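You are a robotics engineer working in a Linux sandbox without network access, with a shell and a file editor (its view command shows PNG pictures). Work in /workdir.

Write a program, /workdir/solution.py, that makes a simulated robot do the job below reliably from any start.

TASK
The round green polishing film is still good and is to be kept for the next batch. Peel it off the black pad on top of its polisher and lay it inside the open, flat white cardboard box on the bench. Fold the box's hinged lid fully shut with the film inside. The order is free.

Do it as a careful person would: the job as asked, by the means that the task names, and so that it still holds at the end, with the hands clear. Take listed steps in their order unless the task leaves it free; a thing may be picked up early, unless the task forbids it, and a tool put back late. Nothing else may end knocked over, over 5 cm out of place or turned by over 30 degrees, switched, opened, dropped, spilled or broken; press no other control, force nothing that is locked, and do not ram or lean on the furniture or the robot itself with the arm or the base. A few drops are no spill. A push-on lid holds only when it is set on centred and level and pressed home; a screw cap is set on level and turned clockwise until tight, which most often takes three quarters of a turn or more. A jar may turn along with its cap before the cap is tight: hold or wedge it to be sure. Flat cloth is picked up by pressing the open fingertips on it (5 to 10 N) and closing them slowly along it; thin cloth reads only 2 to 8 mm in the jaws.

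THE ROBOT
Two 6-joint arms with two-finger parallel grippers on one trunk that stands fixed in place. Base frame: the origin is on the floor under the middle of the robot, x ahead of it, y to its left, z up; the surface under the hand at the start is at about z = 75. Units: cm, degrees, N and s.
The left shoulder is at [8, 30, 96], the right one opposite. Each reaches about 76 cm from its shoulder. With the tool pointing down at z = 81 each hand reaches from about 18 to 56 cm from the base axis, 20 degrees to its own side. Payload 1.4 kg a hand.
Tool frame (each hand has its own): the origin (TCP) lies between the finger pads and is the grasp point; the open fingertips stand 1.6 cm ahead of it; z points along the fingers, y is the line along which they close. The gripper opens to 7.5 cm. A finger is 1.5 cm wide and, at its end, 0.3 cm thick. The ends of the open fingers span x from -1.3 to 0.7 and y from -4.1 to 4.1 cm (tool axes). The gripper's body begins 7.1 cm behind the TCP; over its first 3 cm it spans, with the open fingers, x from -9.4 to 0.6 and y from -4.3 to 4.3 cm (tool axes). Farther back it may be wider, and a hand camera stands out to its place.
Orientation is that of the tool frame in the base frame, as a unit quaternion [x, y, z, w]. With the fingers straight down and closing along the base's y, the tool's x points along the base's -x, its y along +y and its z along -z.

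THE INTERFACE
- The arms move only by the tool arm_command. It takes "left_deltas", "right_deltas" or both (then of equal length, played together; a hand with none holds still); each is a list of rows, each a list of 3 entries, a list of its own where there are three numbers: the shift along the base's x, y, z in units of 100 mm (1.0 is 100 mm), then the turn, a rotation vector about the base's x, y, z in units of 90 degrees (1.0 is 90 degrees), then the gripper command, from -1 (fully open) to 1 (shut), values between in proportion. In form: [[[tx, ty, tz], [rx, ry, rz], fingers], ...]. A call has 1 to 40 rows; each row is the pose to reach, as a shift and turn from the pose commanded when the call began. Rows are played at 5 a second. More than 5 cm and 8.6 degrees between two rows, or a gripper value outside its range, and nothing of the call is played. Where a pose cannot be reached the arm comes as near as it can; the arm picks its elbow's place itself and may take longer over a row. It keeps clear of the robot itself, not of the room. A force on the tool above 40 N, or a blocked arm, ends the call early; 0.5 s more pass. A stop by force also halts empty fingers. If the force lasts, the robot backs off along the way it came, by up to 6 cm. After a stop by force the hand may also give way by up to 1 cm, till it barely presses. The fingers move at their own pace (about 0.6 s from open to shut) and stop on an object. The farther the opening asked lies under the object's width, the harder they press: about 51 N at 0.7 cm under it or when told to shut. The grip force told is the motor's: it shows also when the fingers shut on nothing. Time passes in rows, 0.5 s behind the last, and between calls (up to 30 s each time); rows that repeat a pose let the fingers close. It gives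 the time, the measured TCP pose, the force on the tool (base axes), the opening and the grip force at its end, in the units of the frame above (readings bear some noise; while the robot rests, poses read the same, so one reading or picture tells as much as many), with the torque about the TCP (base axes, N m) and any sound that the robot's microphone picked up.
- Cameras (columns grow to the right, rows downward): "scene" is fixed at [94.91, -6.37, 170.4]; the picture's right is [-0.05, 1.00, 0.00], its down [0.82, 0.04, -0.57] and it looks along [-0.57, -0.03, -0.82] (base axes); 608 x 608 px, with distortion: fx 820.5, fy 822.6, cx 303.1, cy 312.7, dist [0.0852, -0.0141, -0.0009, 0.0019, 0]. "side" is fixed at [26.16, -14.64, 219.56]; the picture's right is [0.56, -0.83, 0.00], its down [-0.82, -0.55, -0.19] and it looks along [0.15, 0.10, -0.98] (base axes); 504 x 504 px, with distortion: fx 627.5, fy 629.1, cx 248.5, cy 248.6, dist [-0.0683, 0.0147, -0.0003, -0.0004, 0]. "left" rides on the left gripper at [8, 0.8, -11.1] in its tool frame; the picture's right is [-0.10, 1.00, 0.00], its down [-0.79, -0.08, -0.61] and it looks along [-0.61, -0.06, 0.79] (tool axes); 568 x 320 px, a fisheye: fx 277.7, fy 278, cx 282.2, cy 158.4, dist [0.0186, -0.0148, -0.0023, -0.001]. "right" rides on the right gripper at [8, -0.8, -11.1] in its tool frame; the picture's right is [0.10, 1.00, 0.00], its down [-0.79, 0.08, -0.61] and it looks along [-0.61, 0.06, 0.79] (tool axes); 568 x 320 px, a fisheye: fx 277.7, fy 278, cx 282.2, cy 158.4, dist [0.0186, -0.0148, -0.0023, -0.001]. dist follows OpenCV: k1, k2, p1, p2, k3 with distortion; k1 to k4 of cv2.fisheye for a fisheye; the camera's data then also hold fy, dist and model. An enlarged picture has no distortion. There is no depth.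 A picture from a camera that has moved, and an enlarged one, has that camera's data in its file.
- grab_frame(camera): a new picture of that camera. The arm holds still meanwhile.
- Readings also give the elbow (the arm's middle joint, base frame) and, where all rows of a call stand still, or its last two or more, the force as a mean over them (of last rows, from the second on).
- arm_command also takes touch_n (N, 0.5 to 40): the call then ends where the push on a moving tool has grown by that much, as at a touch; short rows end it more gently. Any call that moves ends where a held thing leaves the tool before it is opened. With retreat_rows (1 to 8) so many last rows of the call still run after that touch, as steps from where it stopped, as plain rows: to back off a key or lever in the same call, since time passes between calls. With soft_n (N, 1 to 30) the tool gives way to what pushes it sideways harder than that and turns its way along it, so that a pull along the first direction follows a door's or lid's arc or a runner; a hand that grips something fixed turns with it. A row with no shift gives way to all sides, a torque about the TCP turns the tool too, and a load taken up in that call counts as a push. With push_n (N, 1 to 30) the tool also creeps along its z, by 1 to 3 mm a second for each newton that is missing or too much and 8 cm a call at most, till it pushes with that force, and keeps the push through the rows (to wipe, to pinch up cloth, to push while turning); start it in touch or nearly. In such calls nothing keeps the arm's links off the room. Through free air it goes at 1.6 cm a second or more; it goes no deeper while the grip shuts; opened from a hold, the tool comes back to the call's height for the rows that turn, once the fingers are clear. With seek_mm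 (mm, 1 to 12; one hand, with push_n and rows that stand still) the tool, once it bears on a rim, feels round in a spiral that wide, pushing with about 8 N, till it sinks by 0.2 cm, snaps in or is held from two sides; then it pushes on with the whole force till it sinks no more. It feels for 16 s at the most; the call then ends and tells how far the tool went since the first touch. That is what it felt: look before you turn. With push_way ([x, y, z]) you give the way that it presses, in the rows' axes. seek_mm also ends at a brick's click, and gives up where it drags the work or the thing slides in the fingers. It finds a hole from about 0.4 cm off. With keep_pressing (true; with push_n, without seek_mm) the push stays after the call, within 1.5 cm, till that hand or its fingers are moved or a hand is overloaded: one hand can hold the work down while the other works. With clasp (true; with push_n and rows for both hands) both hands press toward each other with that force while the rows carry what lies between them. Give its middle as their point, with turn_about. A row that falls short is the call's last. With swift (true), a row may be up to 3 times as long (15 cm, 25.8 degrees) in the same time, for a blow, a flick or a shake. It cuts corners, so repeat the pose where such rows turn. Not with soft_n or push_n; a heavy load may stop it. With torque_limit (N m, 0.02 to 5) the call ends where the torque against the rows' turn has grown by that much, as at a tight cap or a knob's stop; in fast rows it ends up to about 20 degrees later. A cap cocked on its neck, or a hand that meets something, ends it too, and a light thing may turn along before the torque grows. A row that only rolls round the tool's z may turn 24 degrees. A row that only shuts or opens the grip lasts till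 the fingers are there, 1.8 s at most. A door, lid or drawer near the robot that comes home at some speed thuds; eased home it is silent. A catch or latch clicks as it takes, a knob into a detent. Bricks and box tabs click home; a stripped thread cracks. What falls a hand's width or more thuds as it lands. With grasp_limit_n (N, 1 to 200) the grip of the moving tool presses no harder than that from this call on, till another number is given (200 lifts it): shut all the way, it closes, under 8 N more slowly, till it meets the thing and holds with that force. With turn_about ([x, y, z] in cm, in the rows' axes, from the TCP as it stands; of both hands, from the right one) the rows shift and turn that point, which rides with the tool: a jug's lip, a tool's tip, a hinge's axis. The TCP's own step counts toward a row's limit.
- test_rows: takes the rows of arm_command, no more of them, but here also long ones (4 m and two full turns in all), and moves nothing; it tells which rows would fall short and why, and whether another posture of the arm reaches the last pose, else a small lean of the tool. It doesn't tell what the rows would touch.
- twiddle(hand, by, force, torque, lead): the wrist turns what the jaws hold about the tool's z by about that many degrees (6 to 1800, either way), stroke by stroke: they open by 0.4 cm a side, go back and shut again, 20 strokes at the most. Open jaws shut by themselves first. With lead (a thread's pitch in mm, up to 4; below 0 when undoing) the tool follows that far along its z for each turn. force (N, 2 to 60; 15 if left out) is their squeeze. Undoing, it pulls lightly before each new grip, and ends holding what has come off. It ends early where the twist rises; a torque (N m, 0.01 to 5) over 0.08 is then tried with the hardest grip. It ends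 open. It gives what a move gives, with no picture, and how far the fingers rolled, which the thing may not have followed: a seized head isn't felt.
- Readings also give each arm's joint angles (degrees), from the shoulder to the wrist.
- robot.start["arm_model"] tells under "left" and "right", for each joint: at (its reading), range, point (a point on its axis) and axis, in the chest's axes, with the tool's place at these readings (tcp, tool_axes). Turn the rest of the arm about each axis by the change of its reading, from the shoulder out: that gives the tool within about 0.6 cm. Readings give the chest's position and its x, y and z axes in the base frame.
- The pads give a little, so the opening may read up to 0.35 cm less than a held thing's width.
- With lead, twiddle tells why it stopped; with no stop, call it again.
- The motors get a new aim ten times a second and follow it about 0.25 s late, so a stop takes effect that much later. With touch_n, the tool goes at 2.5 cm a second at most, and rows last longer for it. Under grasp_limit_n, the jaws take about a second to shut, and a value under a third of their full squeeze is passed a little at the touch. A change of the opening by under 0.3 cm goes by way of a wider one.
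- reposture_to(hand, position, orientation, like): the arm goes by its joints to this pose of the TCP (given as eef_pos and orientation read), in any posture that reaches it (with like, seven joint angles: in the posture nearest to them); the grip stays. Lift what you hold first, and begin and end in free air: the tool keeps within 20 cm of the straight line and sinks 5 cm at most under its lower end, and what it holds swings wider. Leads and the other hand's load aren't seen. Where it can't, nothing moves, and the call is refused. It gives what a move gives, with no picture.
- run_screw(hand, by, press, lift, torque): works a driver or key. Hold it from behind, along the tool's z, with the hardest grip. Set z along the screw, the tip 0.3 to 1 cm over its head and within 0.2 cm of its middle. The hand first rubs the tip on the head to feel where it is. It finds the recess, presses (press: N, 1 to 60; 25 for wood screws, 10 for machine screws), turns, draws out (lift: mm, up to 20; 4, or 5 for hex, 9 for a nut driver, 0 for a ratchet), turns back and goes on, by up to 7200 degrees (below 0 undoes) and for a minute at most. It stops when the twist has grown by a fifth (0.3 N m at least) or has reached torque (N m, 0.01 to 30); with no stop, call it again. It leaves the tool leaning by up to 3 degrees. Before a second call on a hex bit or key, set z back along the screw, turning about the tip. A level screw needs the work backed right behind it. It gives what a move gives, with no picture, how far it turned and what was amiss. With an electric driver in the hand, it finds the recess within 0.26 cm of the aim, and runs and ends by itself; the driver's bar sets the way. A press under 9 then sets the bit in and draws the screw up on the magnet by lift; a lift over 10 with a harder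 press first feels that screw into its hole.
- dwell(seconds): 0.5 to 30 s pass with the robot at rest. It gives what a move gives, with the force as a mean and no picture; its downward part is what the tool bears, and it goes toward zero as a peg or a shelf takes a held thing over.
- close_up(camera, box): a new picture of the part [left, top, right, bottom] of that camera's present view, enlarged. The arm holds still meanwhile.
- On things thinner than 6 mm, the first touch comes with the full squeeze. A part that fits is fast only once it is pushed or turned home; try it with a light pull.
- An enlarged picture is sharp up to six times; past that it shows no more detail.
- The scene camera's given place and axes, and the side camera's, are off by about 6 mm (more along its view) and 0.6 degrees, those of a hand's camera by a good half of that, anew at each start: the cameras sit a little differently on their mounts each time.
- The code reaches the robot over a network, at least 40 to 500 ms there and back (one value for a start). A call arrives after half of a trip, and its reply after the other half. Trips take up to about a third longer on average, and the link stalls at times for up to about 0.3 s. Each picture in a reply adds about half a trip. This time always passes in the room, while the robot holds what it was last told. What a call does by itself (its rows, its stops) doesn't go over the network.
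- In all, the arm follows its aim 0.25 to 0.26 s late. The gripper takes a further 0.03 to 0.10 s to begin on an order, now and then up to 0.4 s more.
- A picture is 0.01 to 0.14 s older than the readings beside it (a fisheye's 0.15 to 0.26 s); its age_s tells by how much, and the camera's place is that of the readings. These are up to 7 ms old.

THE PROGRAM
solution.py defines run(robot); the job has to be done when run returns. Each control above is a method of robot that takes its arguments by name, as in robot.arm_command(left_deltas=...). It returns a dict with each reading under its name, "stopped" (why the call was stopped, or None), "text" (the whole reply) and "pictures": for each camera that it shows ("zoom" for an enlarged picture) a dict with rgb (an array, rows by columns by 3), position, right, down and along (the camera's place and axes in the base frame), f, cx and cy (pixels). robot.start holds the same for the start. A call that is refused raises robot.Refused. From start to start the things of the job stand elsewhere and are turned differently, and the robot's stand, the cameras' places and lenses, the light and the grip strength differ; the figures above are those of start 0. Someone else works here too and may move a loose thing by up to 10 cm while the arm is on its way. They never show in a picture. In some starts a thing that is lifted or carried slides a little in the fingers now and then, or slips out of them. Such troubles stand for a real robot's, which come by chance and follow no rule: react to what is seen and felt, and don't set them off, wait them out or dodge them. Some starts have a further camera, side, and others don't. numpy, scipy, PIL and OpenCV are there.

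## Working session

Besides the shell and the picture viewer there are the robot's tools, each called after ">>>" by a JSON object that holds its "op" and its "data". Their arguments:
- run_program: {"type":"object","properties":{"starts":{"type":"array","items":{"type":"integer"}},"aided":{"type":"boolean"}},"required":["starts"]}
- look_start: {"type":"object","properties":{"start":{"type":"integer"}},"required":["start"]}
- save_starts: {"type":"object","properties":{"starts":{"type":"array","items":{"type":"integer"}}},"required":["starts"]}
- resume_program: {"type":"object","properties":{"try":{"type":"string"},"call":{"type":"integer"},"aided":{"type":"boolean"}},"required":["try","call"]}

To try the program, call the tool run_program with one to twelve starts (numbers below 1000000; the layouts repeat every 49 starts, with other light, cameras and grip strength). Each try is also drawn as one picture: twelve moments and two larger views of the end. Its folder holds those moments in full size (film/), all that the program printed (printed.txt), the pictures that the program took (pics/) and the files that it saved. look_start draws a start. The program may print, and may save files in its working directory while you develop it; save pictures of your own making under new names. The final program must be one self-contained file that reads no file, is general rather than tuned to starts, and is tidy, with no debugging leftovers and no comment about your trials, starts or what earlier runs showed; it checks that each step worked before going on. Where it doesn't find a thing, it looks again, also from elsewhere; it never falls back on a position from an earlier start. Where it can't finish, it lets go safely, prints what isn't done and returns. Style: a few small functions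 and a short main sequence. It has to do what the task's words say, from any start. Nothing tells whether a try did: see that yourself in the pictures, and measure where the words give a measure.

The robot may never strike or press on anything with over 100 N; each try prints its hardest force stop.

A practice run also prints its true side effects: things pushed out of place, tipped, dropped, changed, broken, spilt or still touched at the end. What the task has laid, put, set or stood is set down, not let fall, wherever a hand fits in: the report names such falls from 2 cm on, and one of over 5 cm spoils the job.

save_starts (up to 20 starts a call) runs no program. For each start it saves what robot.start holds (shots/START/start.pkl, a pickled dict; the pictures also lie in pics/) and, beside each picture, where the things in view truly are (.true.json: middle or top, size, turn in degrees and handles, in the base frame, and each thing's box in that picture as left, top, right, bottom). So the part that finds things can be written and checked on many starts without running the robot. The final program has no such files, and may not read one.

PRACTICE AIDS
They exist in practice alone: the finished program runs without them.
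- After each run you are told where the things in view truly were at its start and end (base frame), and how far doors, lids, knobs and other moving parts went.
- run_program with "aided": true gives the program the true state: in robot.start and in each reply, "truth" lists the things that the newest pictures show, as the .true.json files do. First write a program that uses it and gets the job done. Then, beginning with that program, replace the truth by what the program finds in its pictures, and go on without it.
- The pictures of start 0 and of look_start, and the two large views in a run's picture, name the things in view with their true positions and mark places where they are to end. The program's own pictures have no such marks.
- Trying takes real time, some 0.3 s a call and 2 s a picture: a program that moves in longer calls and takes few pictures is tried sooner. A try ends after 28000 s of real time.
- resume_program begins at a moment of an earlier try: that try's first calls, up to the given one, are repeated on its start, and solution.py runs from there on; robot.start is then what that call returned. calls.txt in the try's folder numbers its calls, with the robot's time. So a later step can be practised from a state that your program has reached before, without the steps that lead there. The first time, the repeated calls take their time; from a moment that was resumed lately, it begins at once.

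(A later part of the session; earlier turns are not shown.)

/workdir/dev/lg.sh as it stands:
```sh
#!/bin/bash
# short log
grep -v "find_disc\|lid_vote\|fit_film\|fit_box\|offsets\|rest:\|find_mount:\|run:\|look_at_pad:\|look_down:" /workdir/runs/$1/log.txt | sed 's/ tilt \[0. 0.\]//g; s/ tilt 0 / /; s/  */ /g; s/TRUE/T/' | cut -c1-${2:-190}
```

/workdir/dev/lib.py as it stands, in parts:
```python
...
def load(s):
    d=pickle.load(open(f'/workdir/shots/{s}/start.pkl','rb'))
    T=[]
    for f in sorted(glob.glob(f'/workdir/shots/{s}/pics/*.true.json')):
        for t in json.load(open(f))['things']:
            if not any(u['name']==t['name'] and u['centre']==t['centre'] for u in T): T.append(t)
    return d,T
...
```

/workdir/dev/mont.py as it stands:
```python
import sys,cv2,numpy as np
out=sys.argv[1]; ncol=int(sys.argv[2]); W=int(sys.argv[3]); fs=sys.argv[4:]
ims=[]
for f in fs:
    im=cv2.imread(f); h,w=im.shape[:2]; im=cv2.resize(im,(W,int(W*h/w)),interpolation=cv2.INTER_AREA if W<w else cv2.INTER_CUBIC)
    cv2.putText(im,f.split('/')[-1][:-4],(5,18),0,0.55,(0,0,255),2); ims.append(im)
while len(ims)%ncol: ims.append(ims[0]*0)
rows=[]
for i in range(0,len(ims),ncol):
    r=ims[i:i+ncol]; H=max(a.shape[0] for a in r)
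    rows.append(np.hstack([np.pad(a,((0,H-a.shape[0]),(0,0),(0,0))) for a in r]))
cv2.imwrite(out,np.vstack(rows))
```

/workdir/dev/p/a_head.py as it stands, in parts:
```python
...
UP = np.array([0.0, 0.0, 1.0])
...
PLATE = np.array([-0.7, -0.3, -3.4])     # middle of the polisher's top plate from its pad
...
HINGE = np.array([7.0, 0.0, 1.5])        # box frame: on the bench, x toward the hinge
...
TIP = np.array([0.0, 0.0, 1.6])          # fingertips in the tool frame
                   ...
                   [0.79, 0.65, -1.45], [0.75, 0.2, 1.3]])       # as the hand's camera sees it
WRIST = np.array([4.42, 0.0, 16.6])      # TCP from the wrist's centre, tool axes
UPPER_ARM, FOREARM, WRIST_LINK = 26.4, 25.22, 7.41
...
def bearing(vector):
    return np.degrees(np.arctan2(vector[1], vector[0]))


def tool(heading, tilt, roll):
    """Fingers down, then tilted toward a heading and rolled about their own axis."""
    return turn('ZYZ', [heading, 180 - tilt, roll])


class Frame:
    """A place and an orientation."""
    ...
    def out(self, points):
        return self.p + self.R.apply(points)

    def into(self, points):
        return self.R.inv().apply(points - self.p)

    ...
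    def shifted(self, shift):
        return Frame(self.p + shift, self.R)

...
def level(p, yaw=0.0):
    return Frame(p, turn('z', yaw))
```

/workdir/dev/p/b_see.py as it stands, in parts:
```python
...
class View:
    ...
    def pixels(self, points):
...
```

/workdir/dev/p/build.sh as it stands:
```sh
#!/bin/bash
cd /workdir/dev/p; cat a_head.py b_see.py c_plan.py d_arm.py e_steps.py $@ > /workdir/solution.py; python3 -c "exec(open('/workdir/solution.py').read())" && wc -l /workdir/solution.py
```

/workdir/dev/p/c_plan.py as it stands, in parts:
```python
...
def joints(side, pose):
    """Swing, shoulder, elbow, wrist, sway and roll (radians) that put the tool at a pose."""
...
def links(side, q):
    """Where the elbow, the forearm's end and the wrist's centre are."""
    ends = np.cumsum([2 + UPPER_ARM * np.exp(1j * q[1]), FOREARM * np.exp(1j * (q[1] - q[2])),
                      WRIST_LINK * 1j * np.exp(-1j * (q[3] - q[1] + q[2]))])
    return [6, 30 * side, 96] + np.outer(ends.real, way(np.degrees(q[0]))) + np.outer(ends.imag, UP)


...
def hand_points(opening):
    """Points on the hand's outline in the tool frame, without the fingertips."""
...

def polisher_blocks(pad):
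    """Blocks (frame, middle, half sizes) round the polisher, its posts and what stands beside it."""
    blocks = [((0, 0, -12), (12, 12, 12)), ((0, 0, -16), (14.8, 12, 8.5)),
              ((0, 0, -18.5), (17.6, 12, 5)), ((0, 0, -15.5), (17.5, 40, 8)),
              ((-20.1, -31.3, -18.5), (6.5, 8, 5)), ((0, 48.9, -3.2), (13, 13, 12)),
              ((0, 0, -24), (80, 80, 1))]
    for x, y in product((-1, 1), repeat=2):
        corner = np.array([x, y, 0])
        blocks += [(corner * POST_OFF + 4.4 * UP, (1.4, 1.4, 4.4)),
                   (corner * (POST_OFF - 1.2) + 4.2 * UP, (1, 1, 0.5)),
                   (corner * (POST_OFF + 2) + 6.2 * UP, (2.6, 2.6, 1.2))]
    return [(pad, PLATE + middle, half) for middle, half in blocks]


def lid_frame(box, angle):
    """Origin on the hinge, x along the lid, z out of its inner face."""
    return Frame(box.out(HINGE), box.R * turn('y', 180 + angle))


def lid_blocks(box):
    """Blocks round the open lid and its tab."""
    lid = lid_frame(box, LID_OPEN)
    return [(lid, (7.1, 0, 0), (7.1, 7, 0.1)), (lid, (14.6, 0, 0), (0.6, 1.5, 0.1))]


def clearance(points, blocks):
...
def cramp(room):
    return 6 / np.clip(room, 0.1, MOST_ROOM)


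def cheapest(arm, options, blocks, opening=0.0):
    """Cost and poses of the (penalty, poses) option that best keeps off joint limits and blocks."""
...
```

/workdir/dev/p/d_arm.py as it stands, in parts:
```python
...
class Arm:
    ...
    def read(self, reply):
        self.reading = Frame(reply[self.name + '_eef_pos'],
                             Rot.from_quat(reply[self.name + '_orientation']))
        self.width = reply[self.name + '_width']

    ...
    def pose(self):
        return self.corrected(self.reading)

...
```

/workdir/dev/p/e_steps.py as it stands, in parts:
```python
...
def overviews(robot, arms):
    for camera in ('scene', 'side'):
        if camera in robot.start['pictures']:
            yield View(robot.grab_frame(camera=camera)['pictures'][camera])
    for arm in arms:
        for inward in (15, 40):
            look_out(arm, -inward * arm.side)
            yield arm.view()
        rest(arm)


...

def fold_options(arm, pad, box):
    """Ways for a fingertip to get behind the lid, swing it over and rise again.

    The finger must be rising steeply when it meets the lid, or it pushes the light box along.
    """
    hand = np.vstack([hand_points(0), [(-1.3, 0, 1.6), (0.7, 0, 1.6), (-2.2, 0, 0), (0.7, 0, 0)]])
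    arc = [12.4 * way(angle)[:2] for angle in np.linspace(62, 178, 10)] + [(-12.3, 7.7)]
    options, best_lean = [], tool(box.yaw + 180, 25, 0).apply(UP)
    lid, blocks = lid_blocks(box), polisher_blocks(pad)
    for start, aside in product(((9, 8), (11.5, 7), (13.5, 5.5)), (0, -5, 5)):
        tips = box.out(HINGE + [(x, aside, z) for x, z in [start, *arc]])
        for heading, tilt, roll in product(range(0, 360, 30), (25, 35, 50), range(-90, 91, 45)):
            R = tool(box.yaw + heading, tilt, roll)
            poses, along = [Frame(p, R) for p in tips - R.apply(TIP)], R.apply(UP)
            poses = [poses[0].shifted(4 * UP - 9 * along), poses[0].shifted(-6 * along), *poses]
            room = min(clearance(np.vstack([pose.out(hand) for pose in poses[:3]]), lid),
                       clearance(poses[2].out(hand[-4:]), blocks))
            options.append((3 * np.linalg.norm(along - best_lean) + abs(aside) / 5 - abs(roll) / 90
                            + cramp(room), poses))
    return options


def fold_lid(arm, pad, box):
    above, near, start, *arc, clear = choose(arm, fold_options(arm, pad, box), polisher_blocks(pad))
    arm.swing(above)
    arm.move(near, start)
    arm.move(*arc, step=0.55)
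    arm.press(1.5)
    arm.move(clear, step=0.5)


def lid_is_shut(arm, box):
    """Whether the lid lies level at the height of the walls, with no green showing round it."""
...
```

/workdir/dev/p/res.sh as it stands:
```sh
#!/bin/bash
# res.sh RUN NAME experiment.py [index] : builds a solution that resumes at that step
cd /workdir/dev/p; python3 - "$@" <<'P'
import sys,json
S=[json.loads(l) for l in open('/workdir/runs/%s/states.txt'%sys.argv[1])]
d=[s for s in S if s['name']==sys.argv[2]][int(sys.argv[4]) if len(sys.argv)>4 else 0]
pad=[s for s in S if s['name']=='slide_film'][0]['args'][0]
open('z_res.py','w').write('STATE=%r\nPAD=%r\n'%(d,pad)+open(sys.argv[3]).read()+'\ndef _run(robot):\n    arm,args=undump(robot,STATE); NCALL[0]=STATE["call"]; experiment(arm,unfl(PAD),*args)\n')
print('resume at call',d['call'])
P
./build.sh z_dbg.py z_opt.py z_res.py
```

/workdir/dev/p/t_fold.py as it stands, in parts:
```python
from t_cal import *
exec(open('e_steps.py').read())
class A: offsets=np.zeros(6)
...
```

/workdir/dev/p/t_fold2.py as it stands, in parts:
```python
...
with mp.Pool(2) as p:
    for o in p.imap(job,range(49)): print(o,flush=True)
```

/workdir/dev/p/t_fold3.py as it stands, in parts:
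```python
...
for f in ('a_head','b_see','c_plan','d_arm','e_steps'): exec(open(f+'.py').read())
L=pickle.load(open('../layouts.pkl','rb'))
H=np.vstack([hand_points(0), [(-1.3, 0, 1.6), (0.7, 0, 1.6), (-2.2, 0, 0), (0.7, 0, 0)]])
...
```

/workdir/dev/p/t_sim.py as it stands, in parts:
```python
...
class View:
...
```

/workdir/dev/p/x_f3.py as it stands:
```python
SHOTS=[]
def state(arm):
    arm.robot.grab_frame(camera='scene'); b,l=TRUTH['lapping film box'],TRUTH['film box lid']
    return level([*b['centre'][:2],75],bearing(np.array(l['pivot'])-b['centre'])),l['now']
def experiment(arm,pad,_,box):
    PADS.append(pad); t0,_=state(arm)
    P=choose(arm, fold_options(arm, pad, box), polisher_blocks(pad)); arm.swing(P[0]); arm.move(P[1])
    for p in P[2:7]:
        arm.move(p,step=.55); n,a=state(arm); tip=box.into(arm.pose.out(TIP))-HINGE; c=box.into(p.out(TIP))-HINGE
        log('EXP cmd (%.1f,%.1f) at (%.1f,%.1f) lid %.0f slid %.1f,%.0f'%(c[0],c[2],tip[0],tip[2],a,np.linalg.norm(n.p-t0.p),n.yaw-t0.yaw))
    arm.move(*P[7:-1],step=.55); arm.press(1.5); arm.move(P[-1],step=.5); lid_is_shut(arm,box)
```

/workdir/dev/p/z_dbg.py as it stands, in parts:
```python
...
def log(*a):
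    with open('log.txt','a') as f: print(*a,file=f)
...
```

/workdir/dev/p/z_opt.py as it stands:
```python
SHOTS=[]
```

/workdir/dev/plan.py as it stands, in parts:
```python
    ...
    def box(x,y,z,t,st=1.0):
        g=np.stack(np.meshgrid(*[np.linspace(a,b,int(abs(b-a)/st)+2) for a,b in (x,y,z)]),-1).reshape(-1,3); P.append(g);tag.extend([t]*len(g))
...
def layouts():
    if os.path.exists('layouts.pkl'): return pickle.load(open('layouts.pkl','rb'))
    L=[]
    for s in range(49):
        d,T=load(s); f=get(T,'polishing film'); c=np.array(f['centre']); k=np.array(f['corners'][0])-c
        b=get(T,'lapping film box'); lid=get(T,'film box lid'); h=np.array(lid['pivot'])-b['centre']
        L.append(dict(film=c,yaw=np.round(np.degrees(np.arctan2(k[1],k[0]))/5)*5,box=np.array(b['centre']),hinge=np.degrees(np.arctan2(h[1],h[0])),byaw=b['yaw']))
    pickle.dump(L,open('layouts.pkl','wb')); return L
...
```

```bash
cd /workdir/dev/p; /workdir/dev/lg.sh 027_start47 | grep -v "^#.*experiment"; ./res.sh 021_start23 fold_lid x_f3.py
```

```text
T film [31.9, -3.1, 75.4] top 75.4 box [31.9, -3.3, 75.7] yaw -157.0 hinge -67 lid 125.0 inbox [-0.18 0.08 -0.3 ]
 choose pen 7.13 reach 4.5 clear 1.4 heading 81 tilt 35 q [ -8. 88. 93. 173. -35. -43.]
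EXP cmd (9.0,8.0) at (9.1,8.3) lid 125 slid 0.0,0
EXP cmd (5.8,10.9) at (5.8,10.6) lid 116 slid 0.1,-1
EXP cmd (3.2,12.0) at (3.2,11.8) lid 104 slid 0.1,-1
EXP cmd (0.5,12.4) at (0.6,12.3) lid 92 slid 0.1,-1
EXP cmd (-2.3,12.2) at (-2.2,12.1) lid 80 slid 0.1,-1
 !! None ["right hand out of reach, approached as far as the arm can: row 33 (row 33: the arm would meet the robot's body; short by 0.6 cm and 0.0 degrees)"]
 !! None ["right hand out of reach, approached as far as the arm can: row 2 (row 2: the arm would meet the robot's body; short by 0.5 cm and 0.0 degrees)"]
 !! None ["right hand out of reach, approached as far as the arm can: row 2 (row 2: the arm would meet the robot's body; short by 0.5 cm and 0.0 degrees)"]
 !! None ["right hand out of reach, approached as far as the arm can: row 2 (row 2: the arm would meet the robot's body; short by 0.5 cm and 0.0 degrees)"]
 !! None ["right hand out of reach, approached as far as the arm can: row 2 (row 2: the arm would meet the robot's body; short by 0.5 cm and 0.0 degrees)"]
 !! None ["right hand out of reach, approached as far as the arm can: row 2 (row 2: the arm would meet the robot's body; short by 0.5 cm and 0.0 degrees)"]
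 !! None ["right hand out of reach, approached as far as the arm can: row 2 (row 2: the arm would meet the robot's body; short by 0.5 cm and 0.0 degrees)"]
 #117 fit_shut_lid -> <[32.26 -3.9 77.7 ] yaw -70.3 tilt [ 4.6 -10. ]> clear 0.74 [0.66 0.78 0.68 0.81] 
 #117 lid_is_shut -> False T film [31.8, -3.1, 75.4] top 75.4 box [31.8, -3.3, 75.7] yaw -158.0 hinge -68 lid 10.6 inbox [-0.19 0.07 -0.3 ]
END T film [31.8, -3.1, 75.4] top 75.4 box [31.8, -3.3, 75.7] yaw -158.0 hinge -68 lid 10.6 inbox [-0.19 0.07 -0.3 ]
resume at call 87
952 /workdir/solution.py
```

```bash
cd /workdir/dev/p; grep "^#" /workdir/runs/027_start47/log.txt | tail -11 | cut -c1-170; cat > /tmp/t.py <<'E'
import sys,pickle,time; sys.path.insert(0,'..')
for f in ('a_head','b_see','c_plan','d_arm','e_steps'): exec(open(f+'.py').read())
np.set_printoptions(precision=1,suppress=True)
R=tool(-69.3+150,35,45); p=Frame([24.5,2,79],R)
import re
l=[x for x in open('/workdir/runs/027_start47/log.txt') if 'experiment' in x][-3]; c=np.array(re.search(r'cmd \[(.*?)\]',l)[1].split(),float); p=Frame(c,R)
W=p.out(hand_points(0)); print(c); print(W[np.argsort(W[:,0])[:6]]); print(links(-1,joints(-1,p)))
s=pickle.load(open('/workdir/shots/47/start.pkl','rb')); ims=[]
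for cam in ('scene','side'):
    v=View(s['pictures'][cam]); im=s['pictures'][cam]['rgb'][...,::-1].copy()
    for x in (10,15,20):
      for z,col in ((80,(0,0,255)),(90,(0,255,0))):
        P=v.pixels(np.array([[x,y,z] for y in range(-40,41,10)],float)); cv2.polylines(im,[P.astype(np.int32)],False,col,1); cv2.putText(im,'%d,%d'%(x,z),tuple(P[4].astype(int).tolist()),0,.4,col,1)
    ims.append(cv2.resize(im,(640,640)))
cv2.imwrite('/tmp/m.png',np.hstack(ims))
E
python3 /tmp/t.py
```

```text
#103 experiment:947 r t 182.4 cmd [ 29.97 -13.36  90.21] lag [ 0.14 -0.04 -0.08] dR [ 0.1  0.3 -0.1] w 0.0 F [ 6.6 -0.7  0.9] cl 6.7 el 113
#105 experiment:947 r t 184.4 cmd [ 28.98 -10.76  90.  ] lag [ 0.07 -0.06 -0.08] dR [ 0.1  0.3 -0. ] w 0.0 F [ 3.7 -0.6  0.5] cl 7.9 el 113
#107 experiment:949 r t 191.9 cmd [25.41 -1.31 78.25] lag [ 0.33 -0.11  2.34] dR [ 0.4 -0.2  0.2] w 0.0 F [ 0.5 -0.5  2. ] cl 3.2 el 115
#108 experiment:949+ r t 193.1 cmd [25.74 -1.43 79.1 ] lag [-0.01  0.    1.5 ] dR [-0.  0. -0.] w 0.0 F [0.5 0.4 1.6] cl 4.0 el 121
#109 experiment:949+ r t 194.1 cmd [25.73 -1.43 79.1 ] lag [0.   0.   1.49] dR [0. 0. 0.] w 0.0 F [ 0.  -0.8  2. ] cl 4.0 el 121
#110 experiment:949+ r t 195.2 cmd [25.73 -1.43 79.09] lag [-0.01  0.    1.5 ] dR [ 0.  0. -0.] w 0.0 F [ 0.5 -0.5  1.3] cl 4.0 el 121
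#111 experiment:949+ r t 196.3 cmd [25.72 -1.43 79.09] lag [-0.   -0.01  1.49] dR [-0.1 -0.  -0. ] w 0.0 F [ 0.6 -0.5  1.3] cl 4.0 el 121
#112 experiment:949+ r t 197.4 cmd [25.72 -1.44 79.08] lag [-0.01  0.    1.49] dR [ 0.  0. -0.] w 0.0 F [ 1.  -1.2  2.7] cl 4.0 el 121
#113 experiment:949+ r t 198.4 cmd [25.71 -1.44 79.07] lag [-0.01  0.    1.5 ] dR [ 0.  0. -0.] w 0.0 F [ 0.4 -0.9  2. ] cl 4.0 el 121
#114 experiment:949 r t 201.1 cmd [25.45 -1.4  85.52] lag [-0.48 -0.38 -0.95] dR [-0.4  0.7  0.2] w 0.0 F [ 1.6 -0.2 -2. ] cl 6.0 el 117
#115 look_down:502 r t 206.4 cmd [ 39.16  -9.28 104.  ] lag [-0.32  0.   -1.19] dR [ 0.   0.8 -0. ] w 0.0 F [-1.1  0.5 -2.7] cl 7.4 el 94
[25.7 -1.4 79.1]
[[ 15.1 -12.2  86.8]
 [ 15.3 -11.4  85.5]
 [ 15.4 -10.6  84.3]
 [ 16.3 -11.6  87.4]
 [ 16.4 -13.7  85.9]
 [ 16.5 -10.7  86.2]]
[[ 14.  -22.2 120.8]
 [ 25.1 -11.4 100.9]
 [ 27.7  -8.8  94.5]]
```

View /tmp/m.png

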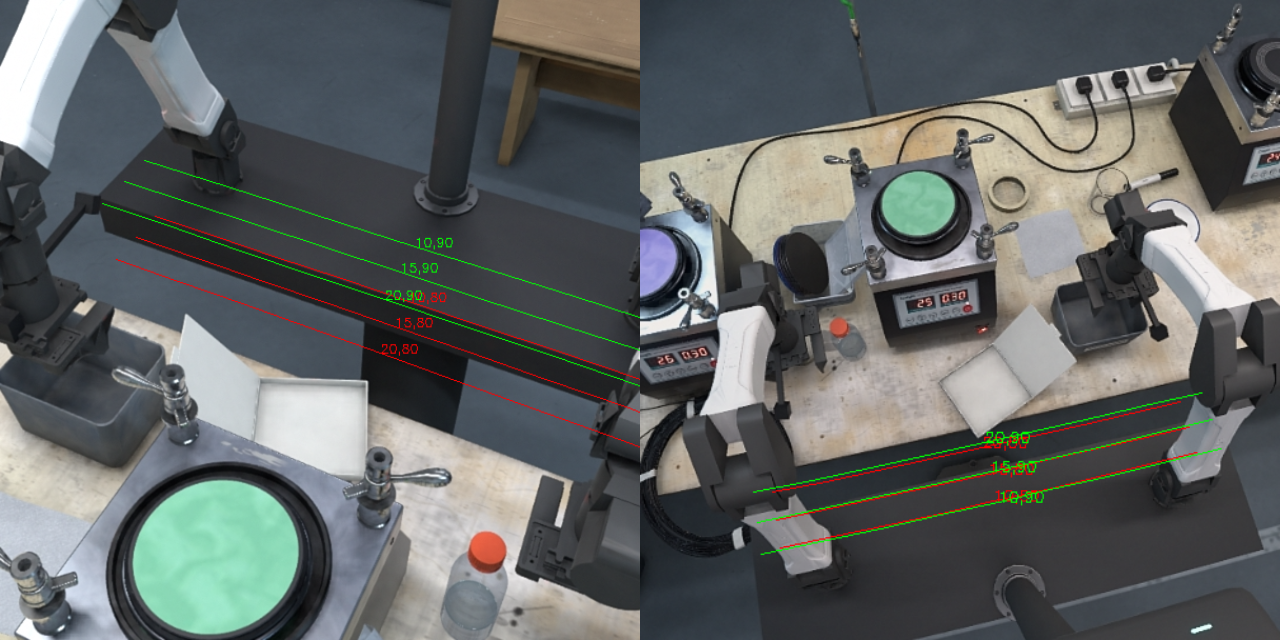

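```bash
cd /workdir/dev/p; python3 - <<'E'
s=open('e_steps.py').read()
a=s.index('def fold_options'); b=s.index('def fold_lid')
s=s[:a]+'''def fold_options(arm, pad, box):
    """Ways for a fingertip to get behind the lid, swing it over, and lead it down by its middle.

    The finger must be rising steeply when it meets the lid, or it pushes the light box along.
    """
    hand, lid, blocks = np.vstack([hand_points(0), FINGER_END]), lid_blocks(box), obstacles(pad)
    options, best_lean = [], tool(box.yaw + 180, 25, 0).apply(UP)
    for (behind, low), aside in product(((9, 8), (11.5, 7), (13.5, 5.5)), (0, -5, 5)):
        arc = [*product((118, 105, 92, 79, 66, 53, 66), [aside]), *product(range(66, 0, -13), [0])]
        tips = [box.out(HINGE + [behind, aside, low])]
        tips += [lid_frame(box, angle).out([12.4, y, 0]) for angle, y in arc]
        for heading, tilt, roll in product(range(0, 360, 30), (25, 35, 50), range(-90, 91, 45)):
            R = tool(box.yaw + heading, tilt, roll)
            poses, along = [Frame(p, R) for p in tips - R.apply(TIP)], R.apply(UP)
            entry = [poses[0].shifted(4 * UP - 9 * along), poses[0].shifted(-6 * along), poses[0]]
            room = min(clearance(np.vstack([pose.out(hand) for pose in entry]), lid),
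                       clearance(poses[0].out(FINGER_END), blocks))
            penalty = 3 * np.linalg.norm(along - best_lean) + abs(aside) / 5 - abs(roll) / 90
            options.append((penalty + cramp(room), [*entry, *poses[1:], poses[-1].shifted(7 * UP)]))
    return options


'''+s[b:]
s=s.replace('polisher_blocks(','obstacles(')
open('e_steps.py','w').write(s)
s=open('c_plan.py').read()
s=s.replace('''def polisher_blocks(pad):
    """Blocks (frame, middle, half sizes) round the polisher, its posts and what stands beside it."""''','''def obstacles(pad):
    """Blocks (frame, middle, half sizes) round the polisher, what stands by it and the robot's plate."""''')
s=s.replace("    return [(pad, PLATE + middle, half) for middle, half in blocks]","    return [(level([0, 0, 82]), 0, (15, 45, 3.5))] + [(pad, PLATE + at, half) for at, half in blocks]")
open('c_plan.py','w').write(s)
s=open('a_head.py').read()
s=s.replace("WRIST = np","FINGER_END = np.array([[-1.3, 0, 1.6], [0.7, 0, 1.6], [-2.2, 0, 0], [0.7, 0, 0]])\nWRIST = np",1)
open('a_head.py','w').write(s)
E
sed -i 's/polisher_blocks/obstacles/g' z_dbg.py t_fold2.py t_sim.py x_f3.py; sed -i 's/range(49)/eval(sys.argv[1])/' t_fold2.py; python3 t_fold2.py "(47,23,15,12,44,46)"; cat > x_f2.py <<'E'
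SHOTS=[]
def experiment(arm,pad,_,box):
    PADS.append(pad); fold_lid(arm,pad,box); lid_is_shut(arm,box)
E
./res.sh 025_start47 fold_lid x_f2.py
```

```text
47 hinge  -67 | l c 17.6 b 9.0 z 8.0 a -5 h   -0 t 50 roll   90 lid 0.6 pol 1.2 reach 3.5| r c 10.1 b 9.0 z 8.0 a -5 h  150 t 35 roll   45 lid 1.1 pol 1.2 reach 4.4 7.8s
23 hinge  -74 | l c 18.3 b 9.0 z 8.0 a -5 h   -0 t 50 roll   45 lid 0.5 pol 1.0 reach 8.7| r c 14.0 b 9.0 z 8.0 a -5 h  150 t 50 roll    0 lid 1.3 pol 1.0 reach 5.6 8.1s
15 hinge   63 | r c 7.8 b 13.5 z 5.5 a  5 h  -60 t 50 roll  -90 lid 3.1 pol 5.8 reach 5.5| l c 6.1 b 13.5 z 5.5 a  5 h -120 t 35 roll   45 lid 2.8 pol 4.5 reach 7.6 6.5s
12 hinge  175 | r c 3.1 b 11.5 z 7.0 a  0 h -180 t 35 roll  -90 lid 3.8 pol 3.8 reach 7.0| l c 4.6 b 11.5 z 7.0 a  0 h  150 t 35 roll   45 lid 2.7 pol 4.2 reach 3.9 11.6s
44 hinge  163 | r c 3.1 b 11.5 z 7.0 a  0 h -180 t 35 roll  -90 lid 3.8 pol 3.4 reach 5.4| l c 7.5 b 11.5 z 7.0 a  0 h  150 t 50 roll  -90 lid 3.3 pol 2.5 reach 2.3 7.6s
46 hinge -145 | l c 4.2 b 13.5 z 5.5 a  0 h  150 t 35 roll   90 lid 5.6 pol 4.3 reach 3.8| r c 6.0 b 11.5 z 7.0 a -0 h -180 t 50 roll   90 lid 4.8 pol 6.3 reach 1.5 7.7s
resume at call 93
945 /workdir/solution.py
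```

>>> {"op": "resume_program", "data": {"try": "025_start47", "call": 93, "aided": true}}

```text
start 47: the program ran to its end; ended at 205 s after 11 calls; force stops 0; side effects: none; picture: runs/028_start47/film.png
truly, at the start (base frame, cm): polishing film middle [61.8, 3.1, 101.9]; lapping film box middle [31.9, -3.3, 75.7], turned -157.0 degrees; film box lid middle [36.2, -13.5, 82.3], turned to 125.0 degrees (shut 0.0, open 125.0); waste water tub middle [41.0, -28.5, 80.0], turned -90.0 degrees; bottle cap middle [46.3, 21.7, 90.2], turned -70.0 degrees; water bottle middle [46.3, 21.7, 82.8], turned -70.0 degrees; masking tape roll middle [49.4, 32.3, 76.0], turned -60.0 degrees; start key middle [45.4, 46.2, 87.0], slid to -0.0 (shut 0.0, open 0.1); mains switch middle [43.4, 43.4, 78.5], turned to 12.0 degrees (shut -12.0, open 12.0); clear key middle [45.4, 48.4, 87.0], slid to -0.0 (shut 0.0, open 0.1); water bottle middle [56.0, -40.5, 82.8], turned -70.0 degrees; jog key middle [45.4, 50.6, 87.0], slid to -0.0 (shut 0.0, open 0.1); front right clamp lever middle [49.7, 42.4, 104.3], turned to 112.0 degrees (shut 0.0, open 115.0); mode key middle [46.1, 8.7, 87.0], slid to -0.0 (shut 0.0, open 0.1); down key middle [45.4, 52.9, 87.0], slid to -0.0 (shut 0.0, open 0.1); up key middle [46.0, 6.5, 87.0], slid to -0.0 (shut 0.0, open 0.1)
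truly, at the end (base frame, cm): polishing film middle [31.9, -2.7, 75.4]; lapping film box middle [31.8, -3.0, 75.7], turned -158.0 degrees; film box lid middle [31.8, -2.9, 76.5], turned to -0.0 degrees (shut 0.0, open 125.0); front right clamp lever middle [51.9, -7.9, 104.3], turned to 0.0 degrees (shut 0.0, open 115.0); start key middle [45.9, -2.5, 87.0], slid to -0.0 (shut 0.0, open 0.1); clear key middle [45.9, -0.3, 87.0], slid to -0.0 (shut 0.0, open 0.1); jog key middle [46.0, 2.0, 87.0], slid to -0.0 (shut 0.0, open 0.1); down key middle [46.0, 4.2, 87.0], slid to -0.0 (shut 0.0, open 0.1); up key middle [46.0, 6.5, 87.0], slid to -0.0 (shut 0.0, open 0.1); mode key middle [46.1, 8.7, 87.0], slid to -0.0 (shut 0.0, open 0.1); mains switch middle [43.9, -5.2, 78.5], turned to 12.0 degrees (shut -12.0, open 12.0); front left clamp lever middle [51.4, 13.6, 104.3], turned to 0.0 degrees (shut 0.0, open 115.0); rubber polishing pad middle [61.8, 3.1, 101.6], turned -90.0 degrees; platen middle [61.8, 3.1, 100.8], turned to -0.0 degrees (shut 0.0, open 360.0); front right clamp lever middle [49.7, 42.4, 104.3], turned to 112.0 degrees (shut 0.0, open 115.0); bottle cap middle [46.3, 21.7, 90.2], turned -70.0 degrees
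truly, parts that move: film box lid turns from 0 (shut) to 125 (open) degrees: 125 at the start, -0 to 125 on the way, -0 at the end; start key slides from 0 (shut) to 1 (open) mm: -0 at the start, -0 to -0 on the way, -0 at the end; mains switch turns from -12 (shut) to 12 (open) degrees: 12 at the start, 12 to 12 on the way, 12 at the end; clear key slides from 0 (shut) to 1 (open) mm: -0 at the start, -0 to -0 on the way, -0 at the end; jog key slides from 0 (shut) to 1 (open) mm: -0 at the start, -0 to -0 on the way, -0 at the end; front right clamp lever turns from 0 (shut) to 115 (open) degrees: 112 at the start, 112 to 112 on the way, 112 at the end; mode key slides from 0 (shut) to 1 (open) mm: -0 at the start, -0 to -0 on the way, -0 at the end; down key slides from 0 (shut) to 1 (open) mm: -0 at the start, -0 to -0 on the way, -0 at the end
```

```bash
cd /workdir/dev/p; /workdir/dev/lg.sh 028_start47; ./res.sh 021_start23 fold_lid x_f2.py
```

```text
T film [31.9, -3.1, 75.4] top 75.4 box [31.9, -3.3, 75.7] yaw -157.0 hinge -67 lid 125.0 inbox [-0.18 0.08 -0.3 ]
 choose pen 7.13 reach 4.5 clear 1.4 heading 81 tilt 35 q [ -8. 88. 93. 173. -35. -43.]
#94 fold_lid:782 r t 170.5 cmd [ 32.14 -26.42 97.19] lag [-0.09 -0.07 -0.13] dR [-0.5 -0.2 0.2] w 0.0 F [-3.8 1.6 -2.4] cl 7.5 el 93
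#95 fold_lid:783 r t 173.9 cmd [ 32.98 -21.32 85.82] lag [ 0.17 -0.02 0.34] dR [ 0.4 -0.8 0. ] w 0.0 F [-0.1 -0.8 1.4] cl 1.4 el 95
#98 fold_lid:784 r t 192.7 cmd [30.09 0.46 78.04] lag [0.17 0.14 0.49] dR [ 0.5 -0.4 0.2] w 0.0 F [ 0.9 -2.1 2.8] cl 1.8 el 104
 !! None ['heard: thud']
#99 fold_lid:785+ r t 194.4 cmd [30.09 0.46 77.03] lag [0.31 0.39 1.21] dR [ 1.1 -0.6 0.3] w 0.0 F [-0.6 -1.7 6.9] cl 1.9 el 110
#100 fold_lid:785+ r t 195.2 cmd [30.09 0.46 76.74] lag [0.36 0.55 1.44] dR [ 1.8 -0.7 0.4] w 0.0 F [-2.8 -3.3 8.1] cl 1.6 el 111
#101 fold_lid:786 r t 199.3 cmd [30.09 0.46 85.04] lag [-0.27 -0.21 -0.64] dR [-0.3 0.6 0.2] w 0.0 F [ 0.2 -0.3 -1.6] cl 2.1 el 106
 #101 fold_lid -> None T film [31.9, -2.7, 75.4] top 75.4 box [31.8, -3.0, 75.7] yaw -158.0 hinge -67 lid -0.0 inbox [-0.24 0.21 -0.3 ]
 #104 fit_shut_lid -> <[32.23 -3.55 76.33] yaw -70.2 tilt [ 1.5 -0.7]> clear 0.73 [0.67 0.71 0.7 0.81] 
 #104 lid_is_shut -> True T film [31.9, -2.7, 75.4] top 75.4 box [31.8, -3.0, 75.7] yaw -158.0 hinge -67 lid -0.0 inbox [-0.24 0.21 -0.3 ]
END T film [31.9, -2.7, 75.4] top 75.4 box [31.8, -3.0, 75.7] yaw -158.0 hinge -67 lid -0.0 inbox [-0.24 0.21 -0.3 ]
resume at call 87
945 /workdir/solution.py
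```

>>> {"op": "resume_program", "data": {"try": "021_start23", "call": 87, "aided": true}}

```text
start 23: the program ran to its end; ended at 202 s after 11 calls; force stops 0; side effects: none; picture: runs/029_start23/film.png
truly, at the start (base frame, cm): polishing film middle [66.8, 3.1, 101.9]; lapping film box middle [38.9, -3.7, 75.7], turned -165.0 degrees; film box lid middle [41.8, -14.4, 82.3], turned to 125.0 degrees (shut 0.0, open 125.0); waste water tub middle [46.0, -28.5, 80.0], turned -90.0 degrees; bottle cap middle [51.3, 21.7, 90.2], turned -70.0 degrees; water bottle middle [51.3, 21.7, 82.8], turned -70.0 degrees; mains switch middle [48.4, 43.4, 78.5], turned to 12.0 degrees (shut -12.0, open 12.0); masking tape roll middle [54.4, 32.3, 76.0], turned -60.0 degrees; start key middle [50.4, 46.2, 87.0], slid to -0.0 (shut 0.0, open 0.1); clear key middle [50.4, 48.4, 87.0], slid to -0.0 (shut 0.0, open 0.1); jog key middle [50.4, 50.6, 87.0], slid to -0.0 (shut 0.0, open 0.1); bottle cap middle [61.0, -40.5, 90.2], turned -70.0 degrees; mode key middle [51.1, 8.7, 87.0], slid to -0.0 (shut 0.0, open 0.1); water bottle middle [61.0, -40.5, 82.8], turned -70.0 degrees; front right clamp lever middle [54.7, 42.4, 104.3], turned to 112.0 degrees (shut 0.0, open 115.0); down key middle [50.4, 52.9, 87.0], slid to -0.0 (shut 0.0, open 0.1)
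truly, at the end (base frame, cm): polishing film middle [39.1, -3.9, 75.4]; lapping film box middle [38.8, -3.6, 75.7], turned -165.0 degrees; film box lid middle [38.8, -3.5, 76.5], turned to -0.0 degrees (shut 0.0, open 125.0); front right clamp lever middle [56.9, -7.9, 104.3], turned to 0.0 degrees (shut 0.0, open 115.0); start key middle [50.9, -2.5, 87.0], slid to -0.0 (shut 0.0, open 0.1); clear key middle [50.9, -0.3, 87.0], slid to -0.0 (shut 0.0, open 0.1); jog key middle [51.0, 2.0, 87.0], slid to -0.0 (shut 0.0, open 0.1); down key middle [51.0, 4.2, 87.0], slid to -0.0 (shut 0.0, open 0.1); up key middle [51.0, 6.5, 87.0], slid to -0.0 (shut 0.0, open 0.1); mode key middle [51.1, 8.7, 87.0], slid to -0.0 (shut 0.0, open 0.1); rubber polishing pad middle [66.8, 3.1, 101.6], turned -90.0 degrees; platen middle [66.8, 3.1, 100.8], turned to -0.0 degrees (shut 0.0, open 360.0); mains switch middle [48.9, -5.2, 78.5], turned to 12.0 degrees (shut -12.0, open 12.0); front left clamp lever middle [56.4, 13.6, 104.3], turned to 0.0 degrees (shut 0.0, open 115.0); second fibre polisher middle [63.6, 2.8, 91.2], turned -91.0 degrees; back right clamp lever middle [75.1, -8.1, 104.3], turned to 0.0 degrees (shut 0.0, open 115.0)
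truly, parts that move: film box lid turns from 0 (shut) to 125 (open) degrees: 125 at the start, -0 to 125 on the way, -0 at the end; mains switch turns from -12 (shut) to 12 (open) degrees: 12 at the start, 12 to 12 on the way, 12 at the end; start key slides from 0 (shut) to 1 (open) mm: -0 at the start, -0 to -0 on the way, -0 at the end; clear key slides from 0 (shut) to 1 (open) mm: -0 at the start, -0 to -0 on the way, -0 at the end; jog key slides from 0 (shut) to 1 (open) mm: -0 at the start, -0 to -0 on the way, -0 at the end; mode key slides from 0 (shut) to 1 (open) mm: -0 at the start, -0 to -0 on the way, -0 at the end; front right clamp lever turns from 0 (shut) to 115 (open) degrees: 112 at the start, 0 to 112 on the way, 0 at the end; down key slides from 0 (shut) to 1 (open) mm: -0 at the start, -0 to -0 on the way, -0 at the end
```

```bash
cd /workdir/dev/p; /workdir/dev/lg.sh 029_start23
```

```text
T film [39.2, -3.9, 75.4] top 75.7 box [38.9, -3.7, 75.7] yaw -165.0 hinge -74 lid 125.0 inbox [ 0.27 0.23 -0.3 ]
 choose pen 14.98 reach 4.5 clear 1.1 heading 77 tilt 25 q [ 1. 78. 78. 174. -24. -30.]
#88 fold_lid:782 r t 167.5 cmd [ 37.47 -24.87 98.12] lag [-0.14 -0.04 -0.02] dR [-0.6 -0.2 0.4] w 0.0 F [-4.5 0.5 -1.2] cl 6.8 el 78
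#89 fold_lid:783 r t 171.1 cmd [ 38.33 -21.16 85.96] lag [ 0.08 -0.01 0.49] dR [ 0.2 -0.6 0. ] w 0.0 F [-0.2 0.2 2.2] cl 2.0 el 80
#92 fold_lid:784 r t 189.8 cmd [36.93 0.77 78.18] lag [0.32 0.2 0.72] dR [ 0.6 -0.3 0.4] w 0.0 F [-0.1 -1. 2.2] cl 1.0 el 80
 !! None ['heard: thud']
#93 fold_lid:785+ r t 191.3 cmd [36.93 0.77 77.4 ] lag [0.28 0.19 0.96] dR [ 0.6 -0.2 0.3] w 0.0 F [-0.5 -1.9 3.6] cl 1.3 el 86
#94 fold_lid:785+ r t 192.3 cmd [36.93 0.77 76.86] lag [0.28 0.2 1.45] dR [ 0.7 -0.3 0.3] w 0.0 F [-1.3 -1.9 8.3] cl 1.3 el 86
#95 fold_lid:786 r t 196.3 cmd [36.93 0.77 85.18] lag [-0.25 -0.24 -0.78] dR [-0.5 1. 0.3] w 0.0 F [ 3.2 1.3 -1.8] cl 1.3 el 80
 #95 fold_lid -> None T film [39.1, -3.9, 75.4] top 75.7 box [38.8, -3.6, 75.7] yaw -165.0 hinge -75 lid -0.0 inbox [ 0.37 0.21 -0.3 ]
 #98 fit_shut_lid -> <[38.79 -3.85 76.34] yaw -74.0 tilt [ 0.4 -1. ]> clear 0.78 [0.71 0.81 0.76 0.84] 
 #98 lid_is_shut -> True T film [39.1, -3.9, 75.4] top 75.7 box [38.8, -3.6, 75.7] yaw -165.0 hinge -75 lid -0.0 inbox [ 0.37 0.21 -0.3 ]
END T film [39.1, -3.9, 75.4] top 75.7 box [38.8, -3.6, 75.7] yaw -165.0 hinge -75 lid -0.0 inbox [ 0.37 0.21 -0.3 ]
```

```bash
cd /workdir/dev/p; cat > t_fold4.py <<'E'
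import sys,pickle,time; sys.path.insert(0,'..')
for f in ('a_head','b_see','c_plan','d_arm','e_steps'): exec(open(f+'.py').read().replace('((9, 8),','(%s,'%sys.argv[1]))
import multiprocessing as mp
L=pickle.load(open('../layouts.pkl','rb'))
class A:
    def __init__(s,side): s.side=side; s.offsets=np.zeros(6)
def job(k):
    s=(23,47)[k%2]; r=np.random.default_rng(k); l=L[s]; pad=level(l['film']+r.normal(0,.6,3),l['yaw']+r.normal(0,1)); box=level([*l['box'][:2]+r.normal(0,.7,2),75],l['hinge']+r.normal(0,1.5))
    a=A(-1); c,P=cheapest(a,fold_options(a,pad,box),obstacles(pad))
    if P is None: return '%d none'%s
    tip=box.into(P[2].out(TIP))-HINGE; z=box.R.inv().apply(P[2].R.apply(UP)); H=np.vstack([hand_points(0),FINGER_END])
    return '%d c %.1f b %.1f a %2.0f h %4.0f t %2.0f roll %4.0f lid %.1f pol %.1f'%(s,c,tip[0],tip[1],bearing(z),np.degrees(np.arccos(-z[2])),(box.R.inv()*P[2].R).as_euler('ZYZ',degrees=True)[2],clearance(P[2].out(H),lid_blocks(box)),clearance(P[2].out(H),obstacles(pad)))
with mp.Pool(2) as p: print('\n'.join(sorted(p.map(job,range(14)))))
E
python3 t_fold4.py "(9,8)" > /tmp/a; python3 t_fold4.py "(9.7,8.8)" > /tmp/b; paste /tmp/a /tmp/b
```

```text
23 c 11.3 b 9.0 a -5 h  150 t 35 roll   45 lid 1.1 pol 1.0	23 c 11.5 b 9.7 a  0 h  120 t 50 roll   45 lid 1.3 pol 1.0
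23 c 11.6 b 9.0 a -5 h  150 t 35 roll   45 lid 1.1 pol 1.0	23 c 11.7 b 9.7 a -5 h  120 t 35 roll    0 lid 1.1 pol 0.9
23 c 15.7 b 9.0 a  0 h  120 t 50 roll   45 lid 0.9 pol 0.8	23 c 14.8 b 9.7 a -5 h  120 t 35 roll    0 lid 1.1 pol 0.6
23 c 21.7 b 9.0 a -5 h  120 t 50 roll  -45 lid 0.4 pol 0.4	23 c 6.8 b 9.7 a -5 h  120 t 35 roll   90 lid 1.7 pol 1.8
23 c 8.2 b 9.0 a -5 h  150 t 50 roll   45 lid 1.9 pol 1.6	23 c 7.0 b 9.7 a -5 h  150 t 35 roll   45 lid 2.0 pol 1.8
23 c 9.1 b 9.0 a -5 h  150 t 50 roll   45 lid 1.9 pol 1.3	23 c 8.2 b 9.7 a -5 h  120 t 25 roll   90 lid 1.5 pol 1.3
23 c 9.6 b 11.5 a -5 h  120 t 35 roll  -45 lid 1.4 pol 1.7	23 c 9.5 b 9.7 a  0 h  120 t 50 roll   45 lid 1.3 pol 1.6
47 c 10.2 b 9.0 a -5 h  150 t 35 roll   45 lid 1.1 pol 1.2	47 c 10.5 b 9.7 a -5 h  120 t 25 roll   45 lid 1.0 pol 1.1
47 c 12.8 b 9.0 a -5 h  150 t 35 roll   45 lid 1.1 pol 1.0	47 c 13.9 b 9.7 a -5 h  150 t 35 roll   45 lid 2.0 pol 0.6
47 c 14.9 b 9.0 a -5 h  150 t 25 roll   45 lid 0.7 pol 0.5	47 c 15.7 b 9.7 a -5 h  150 t 35 roll    0 lid 0.7 pol 0.5
47 c 14.9 b 9.0 a -5 h  150 t 35 roll    0 lid 0.6 pol 1.0	47 c 6.4 b 9.7 a -5 h  150 t 35 roll   45 lid 2.0 pol 2.5
47 c 16.6 b 9.0 a -5 h  150 t 35 roll    0 lid 0.6 pol 0.7	47 c 7.5 b 9.7 a -5 h  150 t 25 roll   45 lid 1.7 pol 1.6
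47 c 17.8 b 9.0 a -5 h -180 t 25 roll   45 lid 0.7 pol 0.6	47 c 7.6 b 9.7 a -5 h  120 t 25 roll   90 lid 1.5 pol 1.3
47 c 8.1 b 9.0 a -5 h  150 t 50 roll   45 lid 1.9 pol 2.2	47 c 9.8 b 9.7 a -5 h  150 t 35 roll   45 lid 2.0 pol 1.0
```

```bash
cd /workdir/dev/p; sed -i 's/product(((9, 8), (11.5, 7)/product(((9.7, 8.9), (11.5, 7)/; s/out(\[12.4, y, 0\])/out([12.6, y, 0])/' e_steps.py; cat x_data.py; ls /workdir/runs/013_start34 /workdir/runs/013_start19; cat /workdir/runs/013_start34/printed.txt | head -20; cut -c1-150 /workdir/runs/013_start34/calls.txt | head -50
```

```text
def project(p,X):
    c=(np.atleast_2d(X)-p['position'])@np.array([p['right'],p['down'],p['along']]).T
    r=np.hypot(c[:,0],c[:,1]); th=np.arctan2(r,c[:,2])
    return c[:,:2]*(th/r)[:,None]*p['f']+[p['cx'],p['cy']]
def run(robot):
    _hook(robot)
    f=TRUTH['polishing film']; c=np.array(f['centre']); yaw=np.round(bearing(np.array(f['corners'][0])-c)/5)*5
    side=1 if c[1]>0 else -1
    R=turn('z',yaw); plate=Frame(c+R.apply([-.7,-.3,-3.4]),R)
    b=np.array(TRUTH['lapping film box']['centre']); box=Frame([b[0],b[1],75],turn('z',bearing(np.array(TRUTH['film box lid']['pivot'])-b)))
    a,o=Arm(robot,side),Arm(robot,-side)
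    def shot(X,r,zoom=True):
        p=a.picture()
        if zoom:
            u,v=project(p,X)[0]; Q=r*p['f']/np.linalg.norm(X-p['position'])
            robot.close_up(camera=a.name,box=[int(max(0,u-Q)),int(max(0,v-Q)),int(min(568,u+Q)),int(min(320,v+Q))])
    for m in (o,a):
        m.opening=0; m.swing(m.rest_pose(m.radial(m.pose.p)))
    o.swing(o.rest_pose(o.side*35))
    g=c-29*way(yaw); hd=a.radial(g); base=np.array([6,30*side,0]); d=min(np.linalg.norm((g-base)[:2])+2,45)
    hd+=side*np.degrees(9/d)
    a.swing(Frame(base+d*way(hd)+104*UP,tool(hd,38,90*side))); shot(b,19)
    # film look
    az=a.radial(c)
    P=Frame(c-17*way(az)+12*UP,tool(az,62,90*side)); a.swing(Frame(base+36*way(az)+112*UP,P.R)); a.swing(P); shot(c,13)
    a.swing(Frame(base+36*way(az)+112*UP,P.R))
    a.swing(Frame(base+d*way(hd)+104*UP,tool(hd,38,90*side)))
    blocks=polisher_blocks(plate)+[(lid_frame(box,125),(7.6,0,0),(7.6,7,.1)),(plate,(0,0,-16),(17.6,40,8.5))]
    opts=[]
    for q,tilt in product(range(0,360,15),(0,10,20,30,40,50)):
        R=tool(box.yaw+q,tilt,90*side); v=way(box.yaw+q); z=R.apply(UP)
        opts.append((abs(tilt-40)/25,[Frame(box.p+4.5*v+2*UP-12*z,R),Frame(box.p-3.9*v+3*UP,R)],q,tilt))
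    best=choose(side,opts,blocks,1.5); log(best[2:])
    a.swing(best[1][0].shifted(7*UP)); a.move(best[1][0]); shot(b,14)
    a.move(best[1][1].shifted(1.5*UP)); shot(b,14,False)
/workdir/runs/013_start19:
calls.txt
film
film.png
log.txt
pics
printed.txt
solution.py

/workdir/runs/013_start34:
calls.txt
film
film.png
log.txt
pics
printed.txt
solution.py
1 2.9 s arm_command
2 5.6 s arm_command
3 8.9 s arm_command
4 13.2 s arm_command
5 13.4 s grab_frame
6 13.7 s close_up
7 16.3 s arm_command
8 18.4 s arm_command
9 18.6 s grab_frame
10 18.9 s close_up
11 21.1 s arm_command
12 23.6 s arm_command
13 26.5 s arm_command
14 28.6 s arm_command
15 28.8 s grab_frame
16 29.1 s close_up
17 31.3 s arm_command
18 31.5 s grab_frame
```

```bash
cd /workdir/runs; cut -c1-220 013_start34/log.txt | head -24; ls 013_start34/pics; python3 ../dev/mont.py /tmp/m.png 4 320 013_start34/film/*.png
```

```text
run:262 l t 2.9 cmd [ 31.    30.03 101.  ] p [ 31.25  30.09 101.08] dR [-0.1 -0.   0. ] w 0.01 F [ 4.3 -1.2  4.2]  
run:262 r t 5.6 cmd [ 31.   -30.18 101.  ] p [ 31.16 -30.16 100.98] dR [-0.1 -0.1  0.2] w 0.0 F [ 1.5 -0.1  1.5]  
run:263 l t 8.9 cmd [ 26.48  44.34 101.  ] p [ 26.63  44.22 101.09] dR [ 0.1  0.  -0.2] w 0.01 F [1.8 0.5 1.7]  
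run:266 r t 13.2 cmd [ 48.11 -14.12 104.  ] p [ 47.9  -14.46 103.87] dR [ 0.2  0.6 -0.2] w 0.0 F [-3.7 -2.5 -2. ]  
run:269 r t 16.3 cmd [ 39.97 -18.08 112.  ] p [ 40.15 -18.12 112.07] dR [-0.2  0.4  0. ] w 0.0 F [2.2 0.2 1.2]  
run:269 r t 18.4 cmd [ 55.76 -12.53 113.9 ] p [ 55.51 -12.43 113.98] dR [ 0.3 -0.2 -0.1] w 0.0 F [-6.7 -1.7 -4.2]  
run:270 r t 21.1 cmd [ 39.97 -18.08 112.  ] p [ 40.54 -18.   112.48] dR [ 0.3 -0.4  0.3] w 0.0 F [5.  0.8 3.2]  
run:271 r t 23.6 cmd [ 48.11 -14.12 104.  ] p [ 48.1  -14.05 104.  ] dR [-0.  -0.3  0.1] w 0.0 F [-4.  -2.  -3.2]  
(285, 40, 3.5)
run:278 r t 26.5 cmd [40.6  -6.03 93.19] p [40.72 -6.   93.67] dR [ 0.4 -0.2  0. ] w 0.0 F [-1.  -0.8  1.9]  
run:278 r t 28.6 cmd [40.6  -6.03 86.19] p [40.7  -5.85 86.64] dR [ 0.4 -0.2  0. ] w 0.0 F [-0.2  1.2  3.8]  
run:279 r t 31.3 cmd [39.93 -6.21 79.5 ] p [40.17 -6.09 79.83] dR [ 0.3 -0.2  0.3] w 0.0 F [ 0.2 -2.   3.8]  
000_left.json
000_left.png
000_right.json
000_right.png
000_scene.json
000_scene.png
000_side.json
000_side.png
007_right.json
007_right.png
008_zoom.json
008_zoom.png
012_right.json
012_right.png
013_zoom.json
013_zoom.png
019_right.json
019_right.png
021_zoom.json
021_zoom.png
023_right.json
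023_right.png
```

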